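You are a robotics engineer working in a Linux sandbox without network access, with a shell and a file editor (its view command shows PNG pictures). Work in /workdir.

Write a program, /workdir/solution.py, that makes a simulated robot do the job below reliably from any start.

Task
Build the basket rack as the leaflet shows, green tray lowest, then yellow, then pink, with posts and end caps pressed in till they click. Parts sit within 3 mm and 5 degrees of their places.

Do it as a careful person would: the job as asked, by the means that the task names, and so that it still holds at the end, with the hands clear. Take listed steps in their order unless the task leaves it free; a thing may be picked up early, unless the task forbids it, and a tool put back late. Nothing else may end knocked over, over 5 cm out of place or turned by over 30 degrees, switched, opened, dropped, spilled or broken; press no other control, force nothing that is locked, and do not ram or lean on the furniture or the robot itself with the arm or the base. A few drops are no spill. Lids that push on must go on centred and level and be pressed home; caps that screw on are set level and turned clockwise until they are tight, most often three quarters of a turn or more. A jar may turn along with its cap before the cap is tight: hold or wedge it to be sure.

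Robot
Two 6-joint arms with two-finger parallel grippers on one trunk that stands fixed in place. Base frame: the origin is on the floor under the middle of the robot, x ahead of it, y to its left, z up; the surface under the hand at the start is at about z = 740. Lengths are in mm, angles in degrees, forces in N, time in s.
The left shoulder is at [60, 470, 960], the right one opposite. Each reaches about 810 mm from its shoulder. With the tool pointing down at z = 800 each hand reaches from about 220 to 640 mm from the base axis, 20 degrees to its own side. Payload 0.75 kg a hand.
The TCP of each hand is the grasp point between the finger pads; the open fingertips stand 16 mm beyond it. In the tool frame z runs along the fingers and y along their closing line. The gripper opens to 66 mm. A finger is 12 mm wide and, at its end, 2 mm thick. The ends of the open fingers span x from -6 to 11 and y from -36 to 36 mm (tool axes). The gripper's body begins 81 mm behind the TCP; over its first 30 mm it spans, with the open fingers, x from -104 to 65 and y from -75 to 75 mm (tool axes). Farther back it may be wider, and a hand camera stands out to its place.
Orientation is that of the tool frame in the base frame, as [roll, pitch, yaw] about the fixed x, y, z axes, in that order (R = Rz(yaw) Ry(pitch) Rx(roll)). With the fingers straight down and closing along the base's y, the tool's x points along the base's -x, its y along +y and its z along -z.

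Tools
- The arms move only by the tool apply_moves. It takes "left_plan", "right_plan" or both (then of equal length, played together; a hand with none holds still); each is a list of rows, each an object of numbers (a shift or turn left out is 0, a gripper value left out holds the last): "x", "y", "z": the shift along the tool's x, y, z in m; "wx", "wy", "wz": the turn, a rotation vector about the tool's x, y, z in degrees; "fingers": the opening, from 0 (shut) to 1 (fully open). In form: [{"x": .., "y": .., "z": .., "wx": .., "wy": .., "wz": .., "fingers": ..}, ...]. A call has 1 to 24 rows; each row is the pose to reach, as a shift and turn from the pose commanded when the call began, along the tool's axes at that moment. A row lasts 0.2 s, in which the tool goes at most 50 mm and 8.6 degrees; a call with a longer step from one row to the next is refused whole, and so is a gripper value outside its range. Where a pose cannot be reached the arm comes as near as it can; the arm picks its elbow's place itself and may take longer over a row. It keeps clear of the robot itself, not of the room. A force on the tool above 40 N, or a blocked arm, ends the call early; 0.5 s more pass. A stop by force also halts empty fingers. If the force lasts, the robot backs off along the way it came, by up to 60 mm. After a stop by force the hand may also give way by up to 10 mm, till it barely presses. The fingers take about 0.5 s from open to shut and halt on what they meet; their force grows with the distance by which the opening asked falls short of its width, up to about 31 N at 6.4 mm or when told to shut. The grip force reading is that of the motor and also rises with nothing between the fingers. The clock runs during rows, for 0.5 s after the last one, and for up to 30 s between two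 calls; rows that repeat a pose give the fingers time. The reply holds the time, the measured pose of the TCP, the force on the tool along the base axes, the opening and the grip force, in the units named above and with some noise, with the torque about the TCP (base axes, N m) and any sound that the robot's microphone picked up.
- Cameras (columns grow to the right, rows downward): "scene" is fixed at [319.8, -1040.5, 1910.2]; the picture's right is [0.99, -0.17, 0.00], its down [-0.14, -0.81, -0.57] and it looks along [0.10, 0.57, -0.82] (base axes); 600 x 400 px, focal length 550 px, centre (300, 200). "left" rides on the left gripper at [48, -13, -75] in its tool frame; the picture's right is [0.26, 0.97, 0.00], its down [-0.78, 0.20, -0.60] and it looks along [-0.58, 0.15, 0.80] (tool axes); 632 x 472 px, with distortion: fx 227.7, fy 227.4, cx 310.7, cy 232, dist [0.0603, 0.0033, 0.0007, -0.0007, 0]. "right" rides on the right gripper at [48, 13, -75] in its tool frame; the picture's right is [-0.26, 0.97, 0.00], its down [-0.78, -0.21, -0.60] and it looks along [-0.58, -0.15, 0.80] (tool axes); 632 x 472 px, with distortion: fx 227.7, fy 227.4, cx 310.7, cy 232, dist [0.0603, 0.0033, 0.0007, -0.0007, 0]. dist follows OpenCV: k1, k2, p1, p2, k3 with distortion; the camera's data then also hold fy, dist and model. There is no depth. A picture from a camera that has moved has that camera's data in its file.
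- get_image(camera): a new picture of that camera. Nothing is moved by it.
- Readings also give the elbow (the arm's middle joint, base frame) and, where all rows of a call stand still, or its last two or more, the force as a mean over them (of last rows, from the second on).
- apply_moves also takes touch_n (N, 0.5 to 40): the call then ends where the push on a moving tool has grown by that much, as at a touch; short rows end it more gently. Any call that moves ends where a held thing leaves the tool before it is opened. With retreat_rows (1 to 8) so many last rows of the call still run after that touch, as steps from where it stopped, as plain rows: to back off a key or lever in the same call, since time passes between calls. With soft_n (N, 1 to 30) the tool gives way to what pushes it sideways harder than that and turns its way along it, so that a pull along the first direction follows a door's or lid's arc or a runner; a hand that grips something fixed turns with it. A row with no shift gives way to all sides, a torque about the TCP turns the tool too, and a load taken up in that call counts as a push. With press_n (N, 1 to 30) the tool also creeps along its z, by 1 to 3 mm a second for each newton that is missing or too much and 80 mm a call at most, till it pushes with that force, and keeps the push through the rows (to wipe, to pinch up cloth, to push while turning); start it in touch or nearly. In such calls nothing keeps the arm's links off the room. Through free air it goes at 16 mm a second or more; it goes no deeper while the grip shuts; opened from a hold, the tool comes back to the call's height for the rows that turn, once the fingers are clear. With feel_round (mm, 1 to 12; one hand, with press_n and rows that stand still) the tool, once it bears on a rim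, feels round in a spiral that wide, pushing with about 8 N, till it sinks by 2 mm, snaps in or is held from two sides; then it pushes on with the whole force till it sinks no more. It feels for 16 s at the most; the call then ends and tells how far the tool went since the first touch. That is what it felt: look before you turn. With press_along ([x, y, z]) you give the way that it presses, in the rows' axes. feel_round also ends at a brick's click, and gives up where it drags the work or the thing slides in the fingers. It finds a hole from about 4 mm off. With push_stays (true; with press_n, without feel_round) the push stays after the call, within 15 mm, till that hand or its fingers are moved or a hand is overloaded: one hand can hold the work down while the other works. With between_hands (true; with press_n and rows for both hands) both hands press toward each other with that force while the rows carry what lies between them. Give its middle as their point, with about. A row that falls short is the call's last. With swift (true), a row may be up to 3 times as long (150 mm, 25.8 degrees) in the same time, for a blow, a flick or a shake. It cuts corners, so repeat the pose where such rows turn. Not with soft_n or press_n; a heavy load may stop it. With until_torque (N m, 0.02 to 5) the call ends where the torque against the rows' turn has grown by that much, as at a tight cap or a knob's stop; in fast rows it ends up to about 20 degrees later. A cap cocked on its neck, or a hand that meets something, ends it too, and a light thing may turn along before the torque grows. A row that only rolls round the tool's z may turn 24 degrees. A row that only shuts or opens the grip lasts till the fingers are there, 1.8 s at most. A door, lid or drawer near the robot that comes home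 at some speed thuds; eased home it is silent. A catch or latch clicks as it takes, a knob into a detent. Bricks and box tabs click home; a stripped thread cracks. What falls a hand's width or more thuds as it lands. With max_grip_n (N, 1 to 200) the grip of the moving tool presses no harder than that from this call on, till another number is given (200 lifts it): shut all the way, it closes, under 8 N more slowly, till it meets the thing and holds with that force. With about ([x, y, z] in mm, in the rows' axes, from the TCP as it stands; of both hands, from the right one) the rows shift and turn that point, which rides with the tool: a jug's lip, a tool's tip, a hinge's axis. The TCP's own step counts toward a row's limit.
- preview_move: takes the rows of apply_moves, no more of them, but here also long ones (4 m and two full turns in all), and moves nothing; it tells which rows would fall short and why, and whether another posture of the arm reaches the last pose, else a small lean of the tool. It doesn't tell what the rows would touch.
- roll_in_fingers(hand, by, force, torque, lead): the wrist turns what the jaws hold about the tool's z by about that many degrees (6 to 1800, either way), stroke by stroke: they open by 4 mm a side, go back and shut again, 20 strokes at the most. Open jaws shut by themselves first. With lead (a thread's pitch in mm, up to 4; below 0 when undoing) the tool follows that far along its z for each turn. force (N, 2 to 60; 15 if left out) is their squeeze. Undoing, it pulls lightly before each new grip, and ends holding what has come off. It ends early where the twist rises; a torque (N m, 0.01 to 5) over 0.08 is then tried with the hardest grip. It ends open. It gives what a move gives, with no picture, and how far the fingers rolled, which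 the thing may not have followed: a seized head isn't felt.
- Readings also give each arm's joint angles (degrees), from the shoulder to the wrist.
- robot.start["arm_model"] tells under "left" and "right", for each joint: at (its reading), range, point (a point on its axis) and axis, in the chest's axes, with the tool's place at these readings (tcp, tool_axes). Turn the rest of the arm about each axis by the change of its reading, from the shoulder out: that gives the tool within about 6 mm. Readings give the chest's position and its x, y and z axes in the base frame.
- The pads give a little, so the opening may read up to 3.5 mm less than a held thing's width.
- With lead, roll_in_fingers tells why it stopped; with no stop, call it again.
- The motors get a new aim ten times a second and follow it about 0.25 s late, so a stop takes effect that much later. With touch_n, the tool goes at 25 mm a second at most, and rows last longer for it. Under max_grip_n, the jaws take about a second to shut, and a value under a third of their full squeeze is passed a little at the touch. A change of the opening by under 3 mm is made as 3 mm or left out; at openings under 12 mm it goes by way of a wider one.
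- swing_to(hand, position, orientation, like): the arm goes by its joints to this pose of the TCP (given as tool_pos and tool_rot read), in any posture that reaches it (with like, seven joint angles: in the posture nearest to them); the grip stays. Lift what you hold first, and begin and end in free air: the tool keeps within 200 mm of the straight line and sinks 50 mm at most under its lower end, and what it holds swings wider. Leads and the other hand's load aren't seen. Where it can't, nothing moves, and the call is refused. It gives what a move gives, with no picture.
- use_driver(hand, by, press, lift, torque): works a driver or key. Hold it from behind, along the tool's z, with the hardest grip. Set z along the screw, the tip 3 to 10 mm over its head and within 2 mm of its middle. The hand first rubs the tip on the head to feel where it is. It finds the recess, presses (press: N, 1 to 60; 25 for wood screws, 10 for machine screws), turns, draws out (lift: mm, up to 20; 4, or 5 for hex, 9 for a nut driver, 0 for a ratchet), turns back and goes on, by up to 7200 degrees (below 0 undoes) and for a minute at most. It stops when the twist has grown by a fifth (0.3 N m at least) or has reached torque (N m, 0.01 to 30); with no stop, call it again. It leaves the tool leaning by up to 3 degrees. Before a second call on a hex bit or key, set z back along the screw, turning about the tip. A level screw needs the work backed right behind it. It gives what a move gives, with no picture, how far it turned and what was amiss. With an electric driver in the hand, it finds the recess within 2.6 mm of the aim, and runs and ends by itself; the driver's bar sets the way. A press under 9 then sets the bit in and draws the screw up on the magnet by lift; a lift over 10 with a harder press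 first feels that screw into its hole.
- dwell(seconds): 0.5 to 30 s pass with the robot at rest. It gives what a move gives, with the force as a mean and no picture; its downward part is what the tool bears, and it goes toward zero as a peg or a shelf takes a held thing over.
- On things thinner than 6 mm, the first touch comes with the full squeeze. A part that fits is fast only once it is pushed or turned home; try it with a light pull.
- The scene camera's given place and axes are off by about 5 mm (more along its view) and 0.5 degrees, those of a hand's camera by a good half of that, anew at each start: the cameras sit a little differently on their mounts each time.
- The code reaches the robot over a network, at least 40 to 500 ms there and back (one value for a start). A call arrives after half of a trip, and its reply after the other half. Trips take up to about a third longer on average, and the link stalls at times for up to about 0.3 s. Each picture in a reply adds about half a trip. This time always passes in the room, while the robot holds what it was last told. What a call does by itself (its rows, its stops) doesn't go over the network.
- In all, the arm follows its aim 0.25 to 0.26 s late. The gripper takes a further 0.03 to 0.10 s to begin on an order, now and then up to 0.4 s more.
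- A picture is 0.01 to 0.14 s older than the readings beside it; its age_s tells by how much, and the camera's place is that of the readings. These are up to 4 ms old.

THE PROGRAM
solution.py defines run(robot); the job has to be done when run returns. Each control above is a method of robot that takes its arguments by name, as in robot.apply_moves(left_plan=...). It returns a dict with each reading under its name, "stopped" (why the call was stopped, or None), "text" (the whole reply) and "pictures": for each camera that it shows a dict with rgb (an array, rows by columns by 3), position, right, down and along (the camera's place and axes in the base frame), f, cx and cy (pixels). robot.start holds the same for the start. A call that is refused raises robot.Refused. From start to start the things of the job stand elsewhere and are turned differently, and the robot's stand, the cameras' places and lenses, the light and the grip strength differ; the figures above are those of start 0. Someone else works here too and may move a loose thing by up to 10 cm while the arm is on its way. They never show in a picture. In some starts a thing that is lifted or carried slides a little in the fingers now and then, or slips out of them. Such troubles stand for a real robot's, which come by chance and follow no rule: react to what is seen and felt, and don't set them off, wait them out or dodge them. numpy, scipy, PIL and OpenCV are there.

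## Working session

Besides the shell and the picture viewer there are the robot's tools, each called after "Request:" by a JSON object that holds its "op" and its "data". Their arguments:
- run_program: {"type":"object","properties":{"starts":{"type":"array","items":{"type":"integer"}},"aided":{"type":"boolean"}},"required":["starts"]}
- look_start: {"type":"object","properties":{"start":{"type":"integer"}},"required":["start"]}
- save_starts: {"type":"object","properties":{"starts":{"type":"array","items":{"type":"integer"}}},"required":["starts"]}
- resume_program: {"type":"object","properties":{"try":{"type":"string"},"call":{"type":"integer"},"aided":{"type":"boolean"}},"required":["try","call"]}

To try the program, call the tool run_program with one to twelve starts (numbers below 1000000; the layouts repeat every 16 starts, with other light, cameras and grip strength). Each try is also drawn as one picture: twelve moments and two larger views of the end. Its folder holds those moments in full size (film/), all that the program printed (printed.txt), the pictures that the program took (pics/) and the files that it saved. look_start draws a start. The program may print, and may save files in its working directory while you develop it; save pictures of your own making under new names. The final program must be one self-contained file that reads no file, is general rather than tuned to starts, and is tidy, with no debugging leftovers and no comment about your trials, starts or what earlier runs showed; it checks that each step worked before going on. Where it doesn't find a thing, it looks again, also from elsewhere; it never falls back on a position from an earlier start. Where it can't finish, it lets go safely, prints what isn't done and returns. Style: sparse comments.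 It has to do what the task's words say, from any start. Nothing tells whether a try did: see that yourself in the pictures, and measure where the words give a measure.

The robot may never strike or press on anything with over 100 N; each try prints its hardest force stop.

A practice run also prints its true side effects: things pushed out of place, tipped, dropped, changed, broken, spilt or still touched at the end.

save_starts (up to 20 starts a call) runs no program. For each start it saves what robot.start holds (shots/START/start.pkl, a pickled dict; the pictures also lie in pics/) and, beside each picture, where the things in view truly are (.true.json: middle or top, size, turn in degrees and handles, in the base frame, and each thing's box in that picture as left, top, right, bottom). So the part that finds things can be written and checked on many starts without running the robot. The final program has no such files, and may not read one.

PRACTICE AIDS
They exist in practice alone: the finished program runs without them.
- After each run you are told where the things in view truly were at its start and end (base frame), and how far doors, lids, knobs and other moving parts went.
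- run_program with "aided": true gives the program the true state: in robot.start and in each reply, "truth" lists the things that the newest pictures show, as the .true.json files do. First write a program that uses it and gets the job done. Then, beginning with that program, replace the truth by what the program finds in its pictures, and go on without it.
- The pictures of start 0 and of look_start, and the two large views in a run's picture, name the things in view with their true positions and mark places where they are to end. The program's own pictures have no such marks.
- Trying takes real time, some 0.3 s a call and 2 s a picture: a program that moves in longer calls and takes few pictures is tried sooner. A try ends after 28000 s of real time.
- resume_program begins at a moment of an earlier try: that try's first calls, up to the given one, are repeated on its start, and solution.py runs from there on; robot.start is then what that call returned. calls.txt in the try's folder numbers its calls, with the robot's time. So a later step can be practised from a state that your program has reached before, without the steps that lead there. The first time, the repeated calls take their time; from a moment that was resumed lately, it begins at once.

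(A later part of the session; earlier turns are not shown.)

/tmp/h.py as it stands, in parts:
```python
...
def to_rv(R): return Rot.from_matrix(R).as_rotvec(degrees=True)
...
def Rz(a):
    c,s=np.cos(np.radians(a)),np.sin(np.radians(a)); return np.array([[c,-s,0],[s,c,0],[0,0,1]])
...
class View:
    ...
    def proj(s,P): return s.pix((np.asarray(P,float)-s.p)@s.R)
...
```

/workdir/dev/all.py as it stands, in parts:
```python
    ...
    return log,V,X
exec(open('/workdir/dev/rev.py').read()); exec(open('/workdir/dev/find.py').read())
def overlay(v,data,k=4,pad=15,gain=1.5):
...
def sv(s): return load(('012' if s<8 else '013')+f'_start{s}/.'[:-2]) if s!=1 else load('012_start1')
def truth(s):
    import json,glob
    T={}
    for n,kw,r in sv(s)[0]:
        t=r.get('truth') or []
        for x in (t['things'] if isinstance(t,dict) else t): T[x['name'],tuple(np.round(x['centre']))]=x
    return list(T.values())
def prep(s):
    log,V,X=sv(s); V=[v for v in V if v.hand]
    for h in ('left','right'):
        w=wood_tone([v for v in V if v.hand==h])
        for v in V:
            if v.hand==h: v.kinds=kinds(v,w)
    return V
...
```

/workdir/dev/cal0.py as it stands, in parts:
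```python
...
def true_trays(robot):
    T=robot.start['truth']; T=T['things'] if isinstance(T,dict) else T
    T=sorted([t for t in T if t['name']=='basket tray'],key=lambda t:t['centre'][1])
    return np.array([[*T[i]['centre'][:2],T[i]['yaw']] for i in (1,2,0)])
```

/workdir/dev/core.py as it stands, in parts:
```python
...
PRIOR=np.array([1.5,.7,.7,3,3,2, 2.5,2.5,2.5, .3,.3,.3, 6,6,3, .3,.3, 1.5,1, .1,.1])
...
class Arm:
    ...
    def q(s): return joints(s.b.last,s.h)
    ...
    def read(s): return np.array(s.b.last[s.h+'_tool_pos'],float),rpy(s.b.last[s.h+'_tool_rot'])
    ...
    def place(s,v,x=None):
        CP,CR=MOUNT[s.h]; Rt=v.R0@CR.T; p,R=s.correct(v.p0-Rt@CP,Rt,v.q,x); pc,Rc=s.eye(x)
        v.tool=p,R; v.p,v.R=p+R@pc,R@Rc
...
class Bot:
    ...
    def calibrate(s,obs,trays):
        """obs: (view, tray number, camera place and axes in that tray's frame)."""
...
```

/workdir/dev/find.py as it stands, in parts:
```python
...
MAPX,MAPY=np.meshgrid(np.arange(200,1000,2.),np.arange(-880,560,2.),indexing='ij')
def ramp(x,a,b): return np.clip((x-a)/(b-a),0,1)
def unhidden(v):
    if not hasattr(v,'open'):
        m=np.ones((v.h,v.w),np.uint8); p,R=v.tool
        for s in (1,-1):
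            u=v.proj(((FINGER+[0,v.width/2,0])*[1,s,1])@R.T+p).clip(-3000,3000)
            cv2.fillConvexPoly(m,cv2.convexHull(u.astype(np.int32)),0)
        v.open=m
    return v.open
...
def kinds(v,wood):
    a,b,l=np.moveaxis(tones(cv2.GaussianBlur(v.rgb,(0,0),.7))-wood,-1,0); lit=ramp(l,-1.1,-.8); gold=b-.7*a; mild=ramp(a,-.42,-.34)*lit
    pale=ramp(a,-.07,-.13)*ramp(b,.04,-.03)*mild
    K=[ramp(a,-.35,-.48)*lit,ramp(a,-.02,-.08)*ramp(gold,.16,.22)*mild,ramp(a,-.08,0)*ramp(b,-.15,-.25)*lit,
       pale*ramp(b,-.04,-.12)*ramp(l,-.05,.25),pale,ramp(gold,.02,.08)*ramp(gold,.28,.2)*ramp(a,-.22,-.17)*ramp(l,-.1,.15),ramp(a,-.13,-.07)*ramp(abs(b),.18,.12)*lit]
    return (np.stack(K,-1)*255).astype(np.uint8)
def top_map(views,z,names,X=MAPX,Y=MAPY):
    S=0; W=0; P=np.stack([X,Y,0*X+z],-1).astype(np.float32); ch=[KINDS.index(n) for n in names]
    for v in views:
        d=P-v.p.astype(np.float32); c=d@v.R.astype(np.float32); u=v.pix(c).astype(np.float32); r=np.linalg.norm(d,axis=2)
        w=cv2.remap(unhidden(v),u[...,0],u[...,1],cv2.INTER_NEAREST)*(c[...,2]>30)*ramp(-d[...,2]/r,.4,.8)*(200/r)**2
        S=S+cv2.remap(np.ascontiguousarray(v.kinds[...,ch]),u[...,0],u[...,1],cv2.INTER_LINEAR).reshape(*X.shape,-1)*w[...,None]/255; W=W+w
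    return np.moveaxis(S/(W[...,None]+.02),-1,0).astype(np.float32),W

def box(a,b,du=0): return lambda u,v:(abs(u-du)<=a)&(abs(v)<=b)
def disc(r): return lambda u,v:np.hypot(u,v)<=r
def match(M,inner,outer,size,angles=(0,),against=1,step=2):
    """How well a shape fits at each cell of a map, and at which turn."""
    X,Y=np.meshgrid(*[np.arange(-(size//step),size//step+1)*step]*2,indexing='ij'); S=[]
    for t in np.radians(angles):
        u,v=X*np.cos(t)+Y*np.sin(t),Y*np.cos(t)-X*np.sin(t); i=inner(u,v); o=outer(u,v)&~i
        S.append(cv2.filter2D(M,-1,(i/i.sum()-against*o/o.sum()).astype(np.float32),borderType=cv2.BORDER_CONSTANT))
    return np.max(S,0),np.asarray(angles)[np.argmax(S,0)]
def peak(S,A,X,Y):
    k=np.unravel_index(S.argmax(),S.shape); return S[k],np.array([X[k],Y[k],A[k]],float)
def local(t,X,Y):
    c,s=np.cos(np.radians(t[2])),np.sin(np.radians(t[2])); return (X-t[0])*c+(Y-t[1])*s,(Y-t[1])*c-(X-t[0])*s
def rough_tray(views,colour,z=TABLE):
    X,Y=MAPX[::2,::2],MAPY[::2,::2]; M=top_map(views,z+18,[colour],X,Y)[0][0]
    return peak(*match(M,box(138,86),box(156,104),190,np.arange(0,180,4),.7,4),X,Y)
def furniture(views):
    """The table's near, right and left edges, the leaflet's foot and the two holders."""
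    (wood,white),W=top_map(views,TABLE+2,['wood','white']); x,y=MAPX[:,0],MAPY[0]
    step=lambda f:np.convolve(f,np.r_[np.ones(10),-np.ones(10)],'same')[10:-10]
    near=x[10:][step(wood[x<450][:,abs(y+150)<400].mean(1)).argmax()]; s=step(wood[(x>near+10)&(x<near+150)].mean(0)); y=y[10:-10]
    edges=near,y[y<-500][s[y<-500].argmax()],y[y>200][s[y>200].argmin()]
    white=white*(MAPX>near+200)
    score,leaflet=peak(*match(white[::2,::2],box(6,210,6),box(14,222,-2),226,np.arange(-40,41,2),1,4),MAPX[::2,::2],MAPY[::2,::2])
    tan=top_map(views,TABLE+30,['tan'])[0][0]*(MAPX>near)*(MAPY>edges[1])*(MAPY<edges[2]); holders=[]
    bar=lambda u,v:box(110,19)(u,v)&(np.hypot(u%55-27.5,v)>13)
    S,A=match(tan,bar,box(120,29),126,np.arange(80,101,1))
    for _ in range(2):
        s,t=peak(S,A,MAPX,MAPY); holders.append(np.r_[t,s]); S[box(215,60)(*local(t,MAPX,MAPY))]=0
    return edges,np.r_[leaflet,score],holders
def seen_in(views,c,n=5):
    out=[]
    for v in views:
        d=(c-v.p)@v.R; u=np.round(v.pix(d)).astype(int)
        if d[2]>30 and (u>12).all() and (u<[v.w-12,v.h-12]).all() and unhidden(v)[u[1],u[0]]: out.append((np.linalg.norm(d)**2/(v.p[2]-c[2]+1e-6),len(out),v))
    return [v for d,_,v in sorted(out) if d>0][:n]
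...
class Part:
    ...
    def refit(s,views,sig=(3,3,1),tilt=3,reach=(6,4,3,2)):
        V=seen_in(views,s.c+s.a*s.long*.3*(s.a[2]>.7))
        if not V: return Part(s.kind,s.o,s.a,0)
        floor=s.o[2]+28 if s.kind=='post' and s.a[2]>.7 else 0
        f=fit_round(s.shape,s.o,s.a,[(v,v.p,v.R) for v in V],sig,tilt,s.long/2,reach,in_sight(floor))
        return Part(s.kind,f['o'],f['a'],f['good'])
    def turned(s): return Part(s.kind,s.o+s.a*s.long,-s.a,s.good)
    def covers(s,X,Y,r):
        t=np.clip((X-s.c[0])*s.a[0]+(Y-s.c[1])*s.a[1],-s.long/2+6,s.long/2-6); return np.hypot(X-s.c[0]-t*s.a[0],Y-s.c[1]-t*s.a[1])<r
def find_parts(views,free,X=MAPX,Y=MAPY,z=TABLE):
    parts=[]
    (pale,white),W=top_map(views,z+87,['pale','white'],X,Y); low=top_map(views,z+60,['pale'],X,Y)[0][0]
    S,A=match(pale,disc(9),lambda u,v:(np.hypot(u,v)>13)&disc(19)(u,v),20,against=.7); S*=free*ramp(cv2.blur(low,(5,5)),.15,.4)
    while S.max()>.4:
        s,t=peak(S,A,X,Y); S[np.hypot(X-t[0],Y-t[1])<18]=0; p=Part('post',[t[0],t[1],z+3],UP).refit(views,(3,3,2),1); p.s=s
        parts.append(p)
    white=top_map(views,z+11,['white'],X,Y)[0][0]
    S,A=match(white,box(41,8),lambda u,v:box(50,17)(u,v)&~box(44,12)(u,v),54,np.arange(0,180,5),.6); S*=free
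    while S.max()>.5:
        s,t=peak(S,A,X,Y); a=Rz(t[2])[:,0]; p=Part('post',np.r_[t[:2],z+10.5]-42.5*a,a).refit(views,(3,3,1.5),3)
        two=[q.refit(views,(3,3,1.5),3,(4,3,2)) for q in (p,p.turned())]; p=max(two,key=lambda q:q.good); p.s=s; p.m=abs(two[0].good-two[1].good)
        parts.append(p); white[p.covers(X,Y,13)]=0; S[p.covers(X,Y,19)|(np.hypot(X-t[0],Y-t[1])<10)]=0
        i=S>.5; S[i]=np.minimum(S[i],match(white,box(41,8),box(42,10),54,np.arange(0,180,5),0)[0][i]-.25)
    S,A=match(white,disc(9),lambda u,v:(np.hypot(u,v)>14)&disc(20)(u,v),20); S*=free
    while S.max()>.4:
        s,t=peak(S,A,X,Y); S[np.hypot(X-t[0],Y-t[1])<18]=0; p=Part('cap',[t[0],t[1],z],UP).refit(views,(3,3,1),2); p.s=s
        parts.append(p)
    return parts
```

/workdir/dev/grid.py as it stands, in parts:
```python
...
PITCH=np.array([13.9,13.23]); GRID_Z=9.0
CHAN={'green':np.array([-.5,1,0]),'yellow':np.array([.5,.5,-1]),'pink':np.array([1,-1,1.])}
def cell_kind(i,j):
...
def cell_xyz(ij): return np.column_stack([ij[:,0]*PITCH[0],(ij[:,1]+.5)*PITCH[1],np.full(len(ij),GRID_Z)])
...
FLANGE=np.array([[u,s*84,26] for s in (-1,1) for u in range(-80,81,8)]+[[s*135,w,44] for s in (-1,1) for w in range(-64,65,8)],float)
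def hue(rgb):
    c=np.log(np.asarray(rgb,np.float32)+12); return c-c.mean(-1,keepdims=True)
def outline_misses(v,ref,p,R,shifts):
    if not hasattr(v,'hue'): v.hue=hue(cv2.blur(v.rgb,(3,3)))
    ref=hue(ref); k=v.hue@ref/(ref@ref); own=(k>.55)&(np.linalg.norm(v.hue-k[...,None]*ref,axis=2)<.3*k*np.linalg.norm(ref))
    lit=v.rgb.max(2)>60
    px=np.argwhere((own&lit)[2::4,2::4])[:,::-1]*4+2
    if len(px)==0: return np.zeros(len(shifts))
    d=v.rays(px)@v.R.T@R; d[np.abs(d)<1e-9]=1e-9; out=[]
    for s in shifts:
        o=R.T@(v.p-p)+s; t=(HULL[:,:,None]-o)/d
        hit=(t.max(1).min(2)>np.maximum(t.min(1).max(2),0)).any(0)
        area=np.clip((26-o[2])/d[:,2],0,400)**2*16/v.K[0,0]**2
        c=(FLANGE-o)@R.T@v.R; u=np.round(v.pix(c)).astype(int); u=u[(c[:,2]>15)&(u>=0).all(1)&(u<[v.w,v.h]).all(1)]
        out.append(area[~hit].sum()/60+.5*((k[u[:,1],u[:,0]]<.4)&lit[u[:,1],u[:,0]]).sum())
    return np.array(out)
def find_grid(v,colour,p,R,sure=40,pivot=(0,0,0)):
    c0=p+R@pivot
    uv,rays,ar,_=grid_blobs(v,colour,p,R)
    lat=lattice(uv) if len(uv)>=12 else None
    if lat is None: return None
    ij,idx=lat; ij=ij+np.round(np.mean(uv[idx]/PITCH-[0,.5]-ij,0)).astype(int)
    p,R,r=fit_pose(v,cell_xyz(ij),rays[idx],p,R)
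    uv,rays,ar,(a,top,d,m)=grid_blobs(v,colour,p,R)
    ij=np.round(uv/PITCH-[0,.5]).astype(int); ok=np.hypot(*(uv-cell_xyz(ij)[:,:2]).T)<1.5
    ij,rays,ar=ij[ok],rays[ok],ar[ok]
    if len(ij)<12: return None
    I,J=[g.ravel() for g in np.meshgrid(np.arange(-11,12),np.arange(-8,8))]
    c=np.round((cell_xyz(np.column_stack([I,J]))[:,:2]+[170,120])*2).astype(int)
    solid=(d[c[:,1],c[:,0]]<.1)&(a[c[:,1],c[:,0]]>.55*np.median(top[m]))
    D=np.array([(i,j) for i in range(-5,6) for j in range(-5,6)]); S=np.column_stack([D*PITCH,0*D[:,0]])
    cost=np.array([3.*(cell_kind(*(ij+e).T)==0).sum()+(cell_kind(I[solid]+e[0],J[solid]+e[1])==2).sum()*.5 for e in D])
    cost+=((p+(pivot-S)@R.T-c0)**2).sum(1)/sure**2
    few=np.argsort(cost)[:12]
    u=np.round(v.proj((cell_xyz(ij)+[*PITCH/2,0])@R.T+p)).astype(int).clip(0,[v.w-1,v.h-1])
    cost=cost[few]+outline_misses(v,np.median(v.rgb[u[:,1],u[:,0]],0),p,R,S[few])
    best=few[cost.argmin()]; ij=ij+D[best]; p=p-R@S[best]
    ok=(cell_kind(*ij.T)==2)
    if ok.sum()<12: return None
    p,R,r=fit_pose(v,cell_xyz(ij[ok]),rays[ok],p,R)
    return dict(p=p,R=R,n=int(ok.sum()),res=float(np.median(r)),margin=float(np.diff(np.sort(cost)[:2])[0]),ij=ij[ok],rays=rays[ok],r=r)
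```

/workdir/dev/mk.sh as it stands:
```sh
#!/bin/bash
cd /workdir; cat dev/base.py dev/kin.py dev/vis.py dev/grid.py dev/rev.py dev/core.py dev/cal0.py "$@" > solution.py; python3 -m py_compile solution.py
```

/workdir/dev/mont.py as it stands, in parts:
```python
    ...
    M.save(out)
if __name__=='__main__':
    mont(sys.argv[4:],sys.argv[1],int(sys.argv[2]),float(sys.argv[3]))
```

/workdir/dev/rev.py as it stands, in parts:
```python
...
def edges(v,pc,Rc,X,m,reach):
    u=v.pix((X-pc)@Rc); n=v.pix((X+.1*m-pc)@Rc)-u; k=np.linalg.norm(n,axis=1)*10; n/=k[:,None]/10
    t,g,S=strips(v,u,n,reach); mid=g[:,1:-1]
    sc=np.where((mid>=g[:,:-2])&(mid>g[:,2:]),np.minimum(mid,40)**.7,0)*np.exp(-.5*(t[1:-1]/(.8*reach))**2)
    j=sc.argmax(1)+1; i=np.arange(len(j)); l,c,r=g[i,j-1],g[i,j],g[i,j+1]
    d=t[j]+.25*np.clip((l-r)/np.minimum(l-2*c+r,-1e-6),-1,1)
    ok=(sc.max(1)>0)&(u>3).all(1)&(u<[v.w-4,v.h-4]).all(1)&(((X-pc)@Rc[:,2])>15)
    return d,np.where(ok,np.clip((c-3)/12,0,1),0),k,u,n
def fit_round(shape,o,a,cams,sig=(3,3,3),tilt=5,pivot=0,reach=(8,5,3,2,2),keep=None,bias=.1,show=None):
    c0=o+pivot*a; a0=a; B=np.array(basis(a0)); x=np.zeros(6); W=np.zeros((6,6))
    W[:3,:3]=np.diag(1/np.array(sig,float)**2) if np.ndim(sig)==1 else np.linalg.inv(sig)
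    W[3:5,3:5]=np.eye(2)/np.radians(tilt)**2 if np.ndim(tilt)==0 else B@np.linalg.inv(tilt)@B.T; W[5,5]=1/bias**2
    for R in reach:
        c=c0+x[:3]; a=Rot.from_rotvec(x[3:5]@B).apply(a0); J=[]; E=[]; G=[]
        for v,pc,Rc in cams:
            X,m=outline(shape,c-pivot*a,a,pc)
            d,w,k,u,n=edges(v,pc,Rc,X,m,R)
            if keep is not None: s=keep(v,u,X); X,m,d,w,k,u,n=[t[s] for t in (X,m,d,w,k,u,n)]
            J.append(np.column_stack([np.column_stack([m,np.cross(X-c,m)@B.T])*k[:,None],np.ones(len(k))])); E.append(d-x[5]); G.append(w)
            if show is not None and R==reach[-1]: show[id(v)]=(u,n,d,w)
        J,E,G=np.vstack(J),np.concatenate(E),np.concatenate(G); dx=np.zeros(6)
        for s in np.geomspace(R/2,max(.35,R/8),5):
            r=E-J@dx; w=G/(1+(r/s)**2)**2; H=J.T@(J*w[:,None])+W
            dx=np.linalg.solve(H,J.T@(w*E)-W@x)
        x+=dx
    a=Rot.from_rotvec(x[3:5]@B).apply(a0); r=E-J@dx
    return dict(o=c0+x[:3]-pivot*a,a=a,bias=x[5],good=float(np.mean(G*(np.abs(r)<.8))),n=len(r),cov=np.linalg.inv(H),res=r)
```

View /workdir/v/a.png

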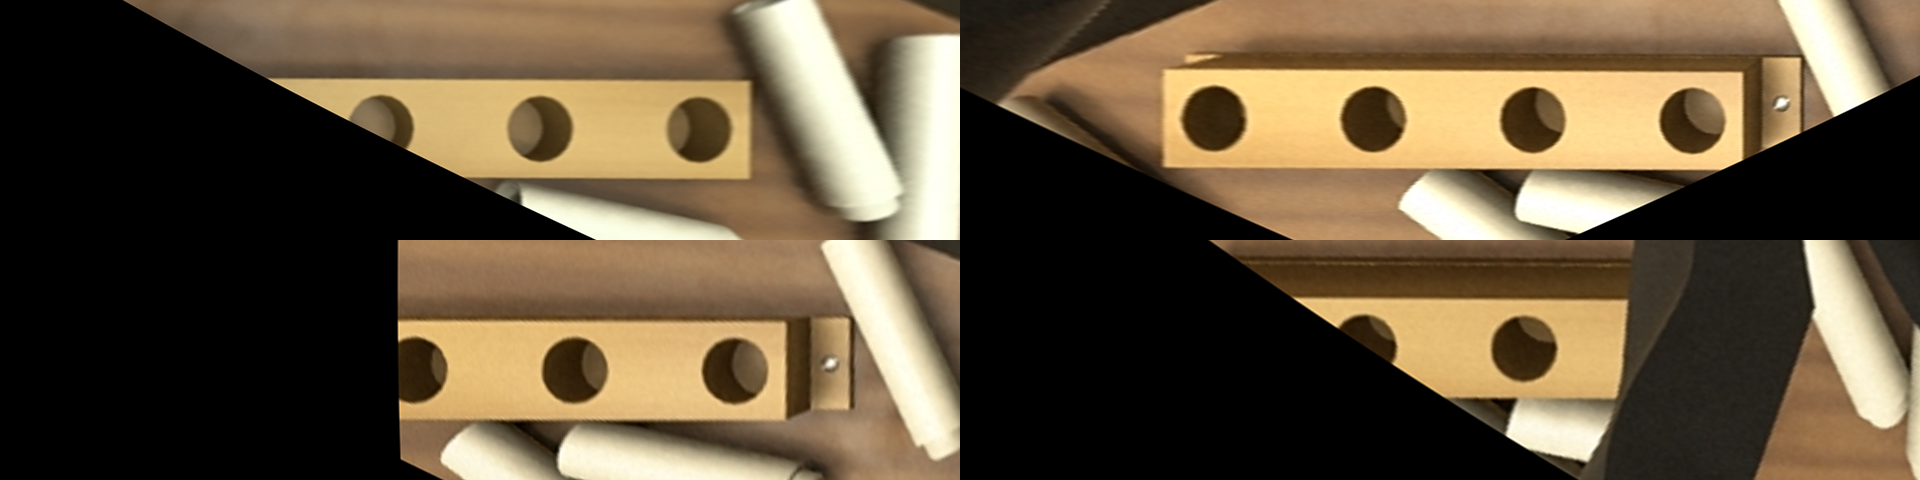

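```bash
cd /workdir
python3 - <<'E'
s=open('dev/find.py').read()
i=s.index("    tan=top_map"); j=s.index("def seen_in")
s=s[:i]+'''    tan=top_map(views,TABLE+24,['tan'])[0][0]*(MAPX>near)*(MAPY>edges[1])*(MAPY<edges[2]); holders=[]
    bar=lambda u,v:box(100,17)(u,v)&(np.hypot(u%55-27.5,v)>12)
    S,A=match(tan,bar,box(110,27),116,np.arange(80,101,1))
    for _ in range(2):
        s,t=peak(S,A,MAPX,MAPY); holders.append(t); S[box(215,60)(*local(t,MAPX,MAPY))]=0
    return edges,leaflet if score>.4 else None,holders
'''+s[j:]
i=s.index("def find_parts")
s=s[:i]+'''def find_parts(views,free,X=MAPX,Y=MAPY,z=TABLE):
    parts=[]
    pale=top_map(views,z+87,['pale'],X,Y)[0][0]; low=top_map(views,z+60,['pale'],X,Y)[0][0]
    S,A=match(pale,disc(9),lambda u,v:(np.hypot(u,v)>13)&disc(19)(u,v),20,against=.7); S*=free*ramp(cv2.blur(low,(5,5)),.15,.4)
    while S.max()>.55:
        s,t=peak(S,A,X,Y); S[np.hypot(X-t[0],Y-t[1])<18]=0; p=Part('post',[t[0],t[1],z+3],UP).refit(views,(3,3,2),1); p.s=s
        if s+p.good>1.25 and p.good>.45: parts.append(p)
    white=top_map(views,z+11,['white'],X,Y)[0][0]
    S,A=match(white,box(41,8),lambda u,v:box(50,17)(u,v)&~box(44,12)(u,v),54,np.arange(0,180,5),.6); S*=free
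    while S.max()>.5:
        s,t=peak(S,A,X,Y); a=Rz(t[2])[:,0]; S[np.hypot(X-t[0],Y-t[1])<12]=0
        body=box(41,8)(*local(t,X,Y))
        if white[body].mean()<.7: continue
        p=Part('post',np.r_[t[:2],z+10.5]-42.5*a,a).refit(views,(3,3,1.5),3)
        two=[q.refit(views,(3,3,1.5),3,(4,3,2)) for q in (p,p.turned())]; p=max(two,key=lambda q:q.good); p.s=s; p.m=abs(two[0].good-two[1].good)
        if p.good>.3: parts.append(p); white[p.covers(X,Y,13)]=0; S[p.covers(X,Y,17)]=0
    S,A=match(white,disc(9),lambda u,v:(np.hypot(u,v)>14)&disc(20)(u,v),20); S*=free
    while S.max()>.5:
        s,t=peak(S,A,X,Y); S[np.hypot(X-t[0],Y-t[1])<18]=0; p=Part('cap',[t[0],t[1],z],UP).refit(views,(3,3,1),2); p.s=s
        if s+p.good>1.1: parts.append(p)
    return parts
'''
open('dev/find.py','w').write(s)
E
cat > dev/t2.py <<'E'
exec(open('dev/all.py').read())
import sys
COLS=('green','yellow','pink')
class R0: pass
for s in map(int,sys.argv[1:]):
    V=prep(s); r=R0(); r.start=sv(s)[0][0][2]; b=Bot(r); t0=time.time()
    for v in V: b.arm[v.hand].place(v)
    trays=np.array([rough_tray(V,c)[1] for c in COLS]); first=trays.copy()
    for sure in (40,8):
        obs=[]
        for v in V:
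            for k,t in enumerate(trays):
                if np.hypot(*(v.p[:2]-t[:2]))>420: continue
                g=find_grid(v,COLS[k],np.r_[t[:2],TABLE],Rz(t[2]),sure)
                if g and g['n']>45 and g['margin']>(4 if sure>10 else 1.5): obs.append((v,k,g['R'].T@(v.p-g['p']),g['R'].T@v.R))
        trays,E=b.calibrate(obs,trays)
        for v in V: b.arm[v.hand].place(v)
        print(s,len(E),np.sort(E)[-4:].round(1),end=' ')
    T=[t for t in truth(s) if t['name'] in ('rack post','end cap')]; ed,lf,ho=furniture(V)
    u,w=local(lf,MAPX,MAPY); free=(MAPX>ed[0])&(MAPY>ed[1])&(MAPY<ed[2])&~((u>-10)&(abs(w)<300))&(MAPX<900)
    P=find_parts(V,free); C=np.array([t['centre'] for t in T]); out=[]; used=set()
    D=[(p.c-C)[np.linalg.norm(p.c-C,axis=1).argmin()] for p in P]; off=np.median(D,0)*[1,1,0]
    for p in P:
        k=np.linalg.norm(p.c-off-C,axis=1).argmin(); e=p.c-off-C[k]; ok=np.linalg.norm(e)<9 and (T[k]['name'][-3:]==p.kind[-3:])
        if ok: used.add(k)
        if not ok or p.good<.6 or getattr(p,'m',1)<.06: out.append(('' if ok else '!!')+f'{p}{p.s:.2f} {getattr(p,"m",1):.2f}')
    print(round(time.time()-t0,1),off.round(),np.array(ho).ravel().astype(int),*out[:4],'MISS',len(T)-len(used))
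E
python3 dev/t2.py 0 1 2 3 4 5 6 7 > /tmp/o1 & python3 dev/t2.py 8 9 10 11 12 13 14 15 > /tmp/o2; wait; cat /tmp/o1 /tmp/o2 | sed 's/  */ /g' | cut -c1-300
```

```text
0 27 [ 0.8 0.8 0.8 70.1] 0 27 [0.8 0.8 0.8 1.2] 15.7 [ 4. -0. 0.] [ 416 -310 90 416 -10 90] MISS 0
1 22 [ 1.3 2.2 2.5 70.5] 1 23 [1.2 1.3 2.1 2.5] 13.1 [-2. 2. 0.] [ 360 -58 90 362 -358 90] MISS 0
2 26 [0.9 1. 1.2 1.2] 2 27 [0.9 0.9 1.2 1.2] 13.0 [3. 2. 0.] [ 416 -308 90 414 -8 90] post[415 -37 785][0.01, 0.0, 1.0]:0.540.93 1.00 MISS 0
3 25 [0.7 0.8 0.8 1.7] 3 28 [0.7 0.8 0.9 1.7] 13.1 [8. 7. 0.] [ 418 -4 90 420 -304 90] cap[ 528 -650 751][0.0, 0.0, 1.0]:0.520.94 1.00 MISS 0
4 25 [ 0.7 0.7 1.1 56.9] 4 27 [0.7 0.8 1.1 1.8] 12.2 [ 1. -1. 0.] [ 414 -310 90 412 -10 90] MISS 0
5 26 [ 0.8 0.9 1.1 44.9] 5 26 [0.7 0.7 0.9 1.1] 12.8 [3. 3. 0.] [ 414 -8 90 416 -308 90] MISS 0
6 25 [ 0.6 0.7 0.8 56.7] 6 28 [0.6 0.8 0.9 1.2] 13.4 [ 1. -1. 0.] [ 414 -310 90 414 -10 90] MISS 0
7 26 [1.1 1.1 1.2 1.2] 7 30 [1.1 1.1 1.2 1.3] 12.7 [-0. 0. 0.] [ 412 -310 90 414 -10 90] MISS 0
8 26 [ 1.3 1.5 1.6 42.9] 8 26 [0.9 1.4 1.5 1.6] 15.3 [6. 5. 0.] [ 416 -6 90 418 -306 90] MISS 0
9 24 [ 0.8 0.9 1.4 42.1] 9 25 [ 0.8 0.9 1.5 42.1] 12.8 [-1. -1. -0.] [ 412 -10 90 410 -310 90] MISS 0
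10 25 [ 0.7 0.8 0.8 84.6] 10 27 [ 0.8 0.9 0.9 31.9] 13.0 [-3. 3. 0.] [ 408 -6 90 410 -308 90] MISS 0
11 25 [0.7 0.9 0.9 1.2] 11 28 [1. 1. 1.2 1.2] 13.8 [-1. 3. 0.] [ 410 -6 90 412 -308 90] MISS 0
12 22 [0.9 1. 1.1 1.3] 12 24 [0.9 1. 1.1 1.3] 12.8 [-8. -2. 0.] [ 356 -62 90 354 -362 90] post[ 316 -124 751][0.18, 0.98, -0.01]:0.460.87 0.06 MISS 0
13 24 [0.7 0.9 0.9 0.9] 13 25 [ 0.9 0.9 0.9 14.7] 11.9 [ 1. -2. 0.] [ 462 38 90 462 -262 90] MISS 0
14 23 [0.7 1. 1.2 1.4] 14 25 [0.9 1.1 1.3 1.6] 13.0 [-5. 4. 0.] [ 406 -6 90 408 -306 90] MISS 0
15 23 [ 2.2 2.3 2.9 57.2] 15 25 [ 2.3 2.8 4.2 43.3] 13.0 [-1. -5. 0.] [ 412 -16 90 410 -314 90] post[ 411 -344 785][-0.01, -0.01, 1.0]:0.570.82 1.00 post[ 431 -444 751][0.99, -0.17, 0.03]:0.590.92 0.06 post[457 82 751][-0.31, -0.95, -0.0]:0.470.90 0.07 post[ 399 -156 751][0.86, 0.51, -0.02]:0.660.83
```

```bash
cd /workdir; cat > dev/t3.py <<'E'
exec(open('dev/all.py').read())
import sys
COLS=('green','yellow','pink')
class R0: pass
def obs_of(s):
    log,V,X=sv(s); V=[v for v in V if v.hand]; r=R0(); r.start=log[0][2]; b=Bot(r)
    for h in X: b.arm[h].x=X[h]
    T=sorted([t for t in truth(s) if t['name']=='basket tray'],key=lambda t:t['centre'][1]); tr=np.array([[*T[i]['centre'][:2],T[i]['yaw']] for i in (1,2,0)]); obs=[]
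    for v in V:
        for k,t in enumerate(tr):
            g=find_grid(v,COLS[k],np.r_[t[:2],TABLE],Rz(t[2]),8)
            if g and g['n']>45 and np.linalg.norm(g['p'][:2]-t[:2])<13: obs.append((v,k,g['R'].T@(v.p-g['p']),g['R'].T@v.R,g['n'],g['res']))
    return b,V,obs,tr
if __name__=='__main__':
  for s in map(int,sys.argv[1:]):
    b,V,obs,tr=obs_of(s); tr,E=b.calibrate([o[:4] for o in obs],tr)
    for h,a in b.arm.items(): print(h,(a.x/PRIOR).round(1))
    for o,e in zip(obs,E):
        v,k,pc,Rc=o[:4]; b.arm[v.hand].place(v); T=Rz(tr[k][2])
        if e>.9: print(V.index(v),v.hand[0],k,(v.p-T@pc-[*tr[k][:2],TABLE]).round(1),to_rv(v.R@(T@Rc).T).round(2),o[4],round(o[5],2),v.q.round())
E
python3 dev/t3.py 15 1 | sed 's/  */ /g'
```

```text
left [ 0.4 0.5 -0.7 -1.2 0. 0.8 1.3 -1. -0.8 -0.3 0.1 0.2 0. 0.5 0.2 -0.4 -0.6 0.5 0.6 0.2 -0.1]
right [-0.3 -0.6 0. 0.1 0.4 -0.1 -0.2 -1.1 1.9 0.6 0. 0.1 -0. -0.5 1.1 0. 1.8 -0.5 0.4 -0.1 1. ]
2 r 0 [0.8 0.9 0.3] [ 0.14 -0.1 -0.28] 71 0.04 [ 7. 24. 81. 4. 82. 31.]
2 r 2 [ 0.3 1.1 -0.3] [ 0.13 -0.21 -0.35] 156 0.08 [ 7. 24. 81. 4. 82. 31.]
3 r 0 [-1. -0. 0.9] [-0.1 0.4 0.17] 74 0.06 [21. 23. 85. 7. 93. 20.]
3 r 2 [-1.2 -0. 0.8] [-0.03 0.36 0.13] 97 0.11 [21. 23. 85. 7. 93. 20.]
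4 r 0 [ 0.2 0.5 -0.6] [-0.1 -0.04 0.09] 154 0.11 [40. 31. 70. 6. 95. 20.]
5 r 0 [ 0.1 -0.6 -0.4] [ 0.05 -0.19 0.36] 150 0.07 [ 29. 30. 72. 0. 78. -15.]
5 r 2 [ 0.7 0. -0.1] [-0.05 -0.07 0.23] 67 0.06 [ 29. 30. 72. 0. 78. -15.]
9 r 0 [ 1. -0.5 0.2] [-0.04 -0.25 -0.03] 156 0.07 [ 41. 34. 72. 11. 34. 134.]
9 r 1 [-0.3 0.4 -0.7] [-0.08 -0.26 -0.12] 99 0.35 [ 41. 34. 72. 11. 34. 134.]
10 r 0 [ 0.8 -0.2 0.5] [-0.23 0.17 0.37] 47 0.06 [47. 47. 42. 3. 70. -8.]
13 l 1 [0.5 1.1 0.6] [-0.2 -0.27 0.25] 86 0.25 [-32. 36. 62. -2. 85. -46.]
14 l 1 [-1.1 -0.6 -0. ] [ 0.24 -0.21 -0.32] 89 0.16 [-15. 30. 77. -31. 66. 81.]
15 l 0 [-0.1 -0.2 0.1] [ 0.03 -0.2 0.17] 96 0.1 [-46. 47. 41. 0. 76. -0.]
15 l 1 [-0.7 3.6 0.6] [-0.49 -0.08 -0.09] 74 0.24 [-46. 47. 41. 0. 76. -0.]
17 l 1 [-0.5 -0.1 -2.5] [ 0.29 -0.01 0.01] 75 0.28 [ -52. 43. 57. -3. 41. -145.]
18 l 1 [ 0.5 -0.1 0.1] [ 0.09 0.24 -0.01] 51 0.43 [-53. 40. 60. 3. 64. -10.]
left [-0.2 0.1 -0.5 0.5 0.5 -1. 0.4 -0.3 -1.5 -0.2 0.2 -0.1 -0.2 0.4 0.2 -0.1 0.7 0.7 0.5 -0.3 0.1]
right [-0.4 -0.2 -0.2 0.9 0.2 -0.5 2. -0.4 -0.8 0.4 -0.2 0. 0.2 -0.4 0.8 0.1 0.7 -0.1 0.6 -0.5 0.5]
6 r 1 [11.3 4.2 -1.1] [-0.21 -0.36 -0.05] 56 0.25 [ 38. 28. 80. -19. 50. 42.]
8 r 0 [-0.5 -0.1 0.2] [ 0.05 -0.03 -0.25] 137 0.06 [ 23. 24. 91. 29. 30. 107.]
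9 r 1 [ 0.4 -0.9 -0.8] [0.11 0.01 0.08] 148 0.31 [ 41. 34. 72. 11. 34. 133.]
13 l 1 [ 1.2 -0.7 1.2] [-0.03 0.22 0.01] 93 0.15 [-32. 36. 62. -2. 85. -47.]
14 l 1 [-0.3 -0.5 -0.4] [ 0.02 -0.15 0.04] 144 0.23 [-15. 30. 77. -31. 66. 82.]
17 l 1 [ 1.4 -1.2 -1.3] [0.26 0.22 0.16] 79 0.31 [ -52. 43. 57. -3. 41. -145.]
```

```bash
cd /workdir; cat > dev/t4.py <<'E'
__name__='x'
exec(open('dev/t3.py').read())
D=[]
for s in (0,1,4,9,15):
    b,V,obs,tr=obs_of(s); tr,E=b.calibrate([o[:4] for o in obs],tr)
    for v in V: b.arm[v.hand].place(v)
    D.append((V,tr))
for k,opts in ((1,[(.5,.5,-1),(.5,.5,-.5),(.5,.5,0),(.4,.6,-.25)]),(2,[(1,-1,1),(.5,-.3,.8),(.5,0,.5)]),(0,[(-.5,1,0),(-.2,1,0)])):
  for ch in opts:
    CHAN[COLS[k]]=np.array(ch,float); out=[]
    for V,tr in D:
        t=tr[k]; G=[find_grid(v,COLS[k],np.r_[t[:2],TABLE],Rz(t[2]),8) for v in V if np.hypot(*(v.p[:2]-t[:2]))<330]; G=[g for g in G if g and g['n']>30]
        e=np.array([np.linalg.norm(g['p']-[*t[:2],TABLE]) for g in G]); out.append(f"{sum(g['n'] for g in G)} {np.median([g['res'] for g in G]):.2f} {np.median(e):.1f} bad{(e>5).sum()}")
    print(COLS[k],ch,' | '.join(out))
E
python3 dev/t4.py
```

```text
yellow (0.5, 0.5, -1) 1170 0.09 0.5 bad2 | 1234 0.23 0.5 bad0 | 1207 0.09 0.2 bad0 | 1165 0.09 0.5 bad1 | 774 0.25 1.6 bad1
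yellow (0.5, 0.5, -0.5) 1187 0.07 0.4 bad1 | 1279 0.10 0.7 bad0 | 1205 0.07 0.3 bad0 | 1157 0.07 0.4 bad1 | 1147 0.09 1.4 bad1
yellow (0.5, 0.5, 0) 1184 0.07 0.5 bad1 | 1274 0.08 0.6 bad0 | 1204 0.06 0.4 bad0 | 1157 0.06 0.5 bad1 | 1146 0.08 1.4 bad1
yellow (0.4, 0.6, -0.25) 1186 0.07 0.5 bad1 | 1275 0.08 0.6 bad0 | 1204 0.06 0.3 bad0 | 1157 0.06 0.5 bad1 | 1147 0.08 1.4 bad1
pink (1, -1, 1) 646 0.07 0.3 bad0 | 330 0.08 0.2 bad0 | 402 0.08 0.4 bad0 | 154 0.09 0.2 bad0 | 667 0.08 1.0 bad0
pink (0.5, -0.3, 0.8) 647 0.07 0.3 bad0 | 328 0.08 0.2 bad0 | 402 0.08 0.4 bad0 | 154 0.09 0.2 bad0 | 667 0.08 1.0 bad0
pink (0.5, 0, 0.5) 646 0.07 0.3 bad0 | 327 0.08 0.2 bad0 | 402 0.08 0.4 bad0 | 154 0.09 0.2 bad0 | 667 0.08 1.0 bad0
green (-0.5, 1, 0) 1459 0.07 0.4 bad0 | 1252 0.06 0.5 bad0 | 1528 0.06 0.3 bad0 | 1592 0.06 0.4 bad0 | 1473 0.06 0.7 bad0
green (-0.2, 1, 0) 1458 0.07 0.4 bad0 | 1251 0.06 0.5 bad0 | 1526 0.06 0.4 bad0 | 1594 0.06 0.4 bad0 | 1473 0.07 0.7 bad0
```

```bash
cd /workdir
python3 - <<'E'
s=open('dev/grid.py').read()
s=s.replace("CHAN={'green':np.array([-.5,1,0]),'yellow':np.array([.5,.5,-1]),'pink':np.array([1,-1,1.])}","CHAN={'green':np.array([-.4,1,0]),'yellow':np.array([.8,.2,-.2]),'pink':np.array([.7,-1,1.3])}")
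i=s.index("def hue("); j=s.index("    if len(px)==0")
s=s[:i]+'''def outline_misses(v,colour,p,R,shifts):
    own=v.kinds[...,KINDS.index(colour)]>128; bare=(v.kinds[...,KINDS.index('wood')]>128)&(unhidden(v)>0)
    px=np.argwhere(own[2::4,2::4])[:,::-1]*4+2
'''+s[j:]
s=s.replace("out.append(area[~hit].sum()/60+.5*((k[u[:,1],u[:,0]]<.4)&lit[u[:,1],u[:,0]]).sum())","out.append(area[~hit&(area<area.max()*.999)|~hit&((26-o[2])/d[:,2]<400)&(d[:,2]<0)].sum()/60+.5*(bare&~own)[u[:,1],u[:,0]].sum())")
s=s.replace("out.append(area[~hit&(area<area.max()*.999)|~hit&((26-o[2])/d[:,2]<400)&(d[:,2]<0)].sum()/60+.5*(bare&~own)[u[:,1],u[:,0]].sum())","out.append(area[~hit&close].sum()/60+.5*(bare&~own)[u[:,1],u[:,0]].sum())")
s=s.replace("        area=np.clip((26-o[2])/d[:,2],0,400)**2*16/v.K[0,0]**2\n","")
s=s.replace("d[np.abs(d)<1e-9]=1e-9; out=[]","d[np.abs(d)<1e-9]=1e-9; out=[]\n    o=R.T@(v.p-p); far=(26-o[2])/d[:,2]; area=np.clip(far,0,400)**2*16/v.K[0,0]**2; close=(np.abs(o+d*far[:,None])[:,:2]<[215,160]).all(1)")
s=s.replace("""    u=np.round(v.proj((cell_xyz(ij)+[*PITCH/2,0])@R.T+p)).astype(int).clip(0,[v.w-1,v.h-1])
    cost=cost[few]+outline_misses(v,np.median(v.rgb[u[:,1],u[:,0]],0),p,R,S[few])""","""    cost=cost[few]+outline_misses(v,colour,p,R,S[few])""")
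open('dev/grid.py','w').write(s)
s=open('dev/rev.py').read()
s=s.replace("J=[]; E=[]; G=[]","J=[]; E=[]; G=[]; T=[]").replace("G.append(w)\n","G.append(w); T.append(abs(m@a)>.35)\n")
s=s.replace("good=float(np.mean(G*(np.abs(r)<.8))),n=len(r),cov=np.linalg.inv(H),res=r)","good=hit.sum()/(len(r)+1),ends=hit[T].sum()/(T.sum()+1),n=len(r))")
s=s.replace("r=E-J@dx\n    return","r=E-J@dx; hit=G*(np.abs(r)<.8); T=np.concatenate(T)\n    return")
s=s.replace("            d,w,k,u,n=edges(v,pc,Rc,X,m,R)","            d,w,k,u,n=edges(v,pc,Rc,X,m,R)")
open('dev/rev.py','w').write(s)
E
cat > dev/t4.py <<'E'
__name__='x'
exec(open('dev/t3.py').read().replace("log,V,X=sv(s); V=[v for v in V if v.hand]","log,V,X=sv(s); V=prep(s)"))
for s in range(int(sys.argv[1]),int(sys.argv[2])):
    b,V,obs,tr=obs_of(s); tr,E=b.calibrate([o[:4] for o in obs],tr)
    for v in V: b.arm[v.hand].place(v)
    out=[]; M=[]
    for k,t in enumerate(tr):
        for v in V:
            g=find_grid(v,COLS[k],np.r_[t[:2]+[12,-15],TABLE],Rz(t[2]),40)
            if g and g['n']>30:
                e=np.linalg.norm(g['p']-[*t[:2],TABLE])
                if e>6: out.append((V.index(v),k,round(e),g['n'],round(g['margin'],1)))
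                else: M.append(g['margin'])
    print(s,len(M),np.percentile(M,[5,25,50]).round(),out)
E
python3 dev/t4.py 0 8 > /tmp/o1 & python3 dev/t4.py 8 16 > /tmp/o2; wait; cat /tmp/o1 /tmp/o2 | cut -c1-200
```

```text
0 29 [ 5. 14. 23.] [(12, 0, 14, 31, 1.4), (6, 2, 14, 39, 3.6)]
1 26 [ 5. 13. 23.] [(15, 0, 14, 41, 3.1), (5, 1, 15, 44, 2.7), (6, 1, 14, 54, 2.3), (4, 2, 27, 73, 4.3)]
2 29 [ 3. 12. 20.] [(15, 0, 14, 70, 0.4)]
3 25 [ 4.  9. 18.] [(0, 2, 13, 59, 14.2), (1, 2, 14, 156, 38.9), (2, 2, 14, 143, 39.9), (3, 2, 14, 95, 44.2), (4, 2, 14, 47, 4.7), (5, 2, 14, 57, 8.9), (6, 2, 14, 32, 2.8), (8, 2, 14, 123, 4.5)]
4 28 [ 5. 10. 18.] [(5, 2, 14, 32, 1.9), (6, 2, 14, 31, 0.7)]
5 29 [ 5. 10. 26.] [(6, 1, 14, 31, 2.1), (4, 2, 14, 31, 2.6), (6, 2, 14, 41, 0.5)]
6 29 [ 4. 10. 23.] []
7 29 [ 6. 16. 20.] [(16, 0, 14, 38, 2.2), (4, 2, 14, 48, 0.6), (6, 2, 14, 53, 0.8)]
8 27 [ 7. 15. 28.] [(16, 0, 14, 35, 2.6), (8, 1, 13, 40, 1.3), (6, 2, 14, 52, 3.0)]
9 26 [ 7. 13. 23.] [(1, 0, 13, 33, 1.9), (12, 0, 14, 33, 0.4), (16, 0, 14, 40, 2.5), (3, 2, 14, 60, 2.7), (4, 2, 28, 36, 0.8)]
10 28 [ 3. 10. 18.] [(5, 2, 14, 42, 1.4), (6, 2, 14, 46, 0.1)]
11 29 [ 4. 11. 21.] [(6, 2, 14, 42, 1.7)]
12 27 [ 2. 13. 20.] [(15, 0, 14, 44, 2.0)]
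13 27 [ 7. 10. 23.] [(2, 0, 14, 36, 0.1), (12, 0, 14, 41, 0.0), (16, 0, 14, 46, 2.9), (4, 2, 14, 56, 0.4)]
14 29 [ 4.  9. 17.] []
15 28 [ 6. 13. 23.] [(16, 0, 14, 37, 2.2), (4, 2, 13, 58, 1.6), (6, 2, 14, 60, 1.9)]
```

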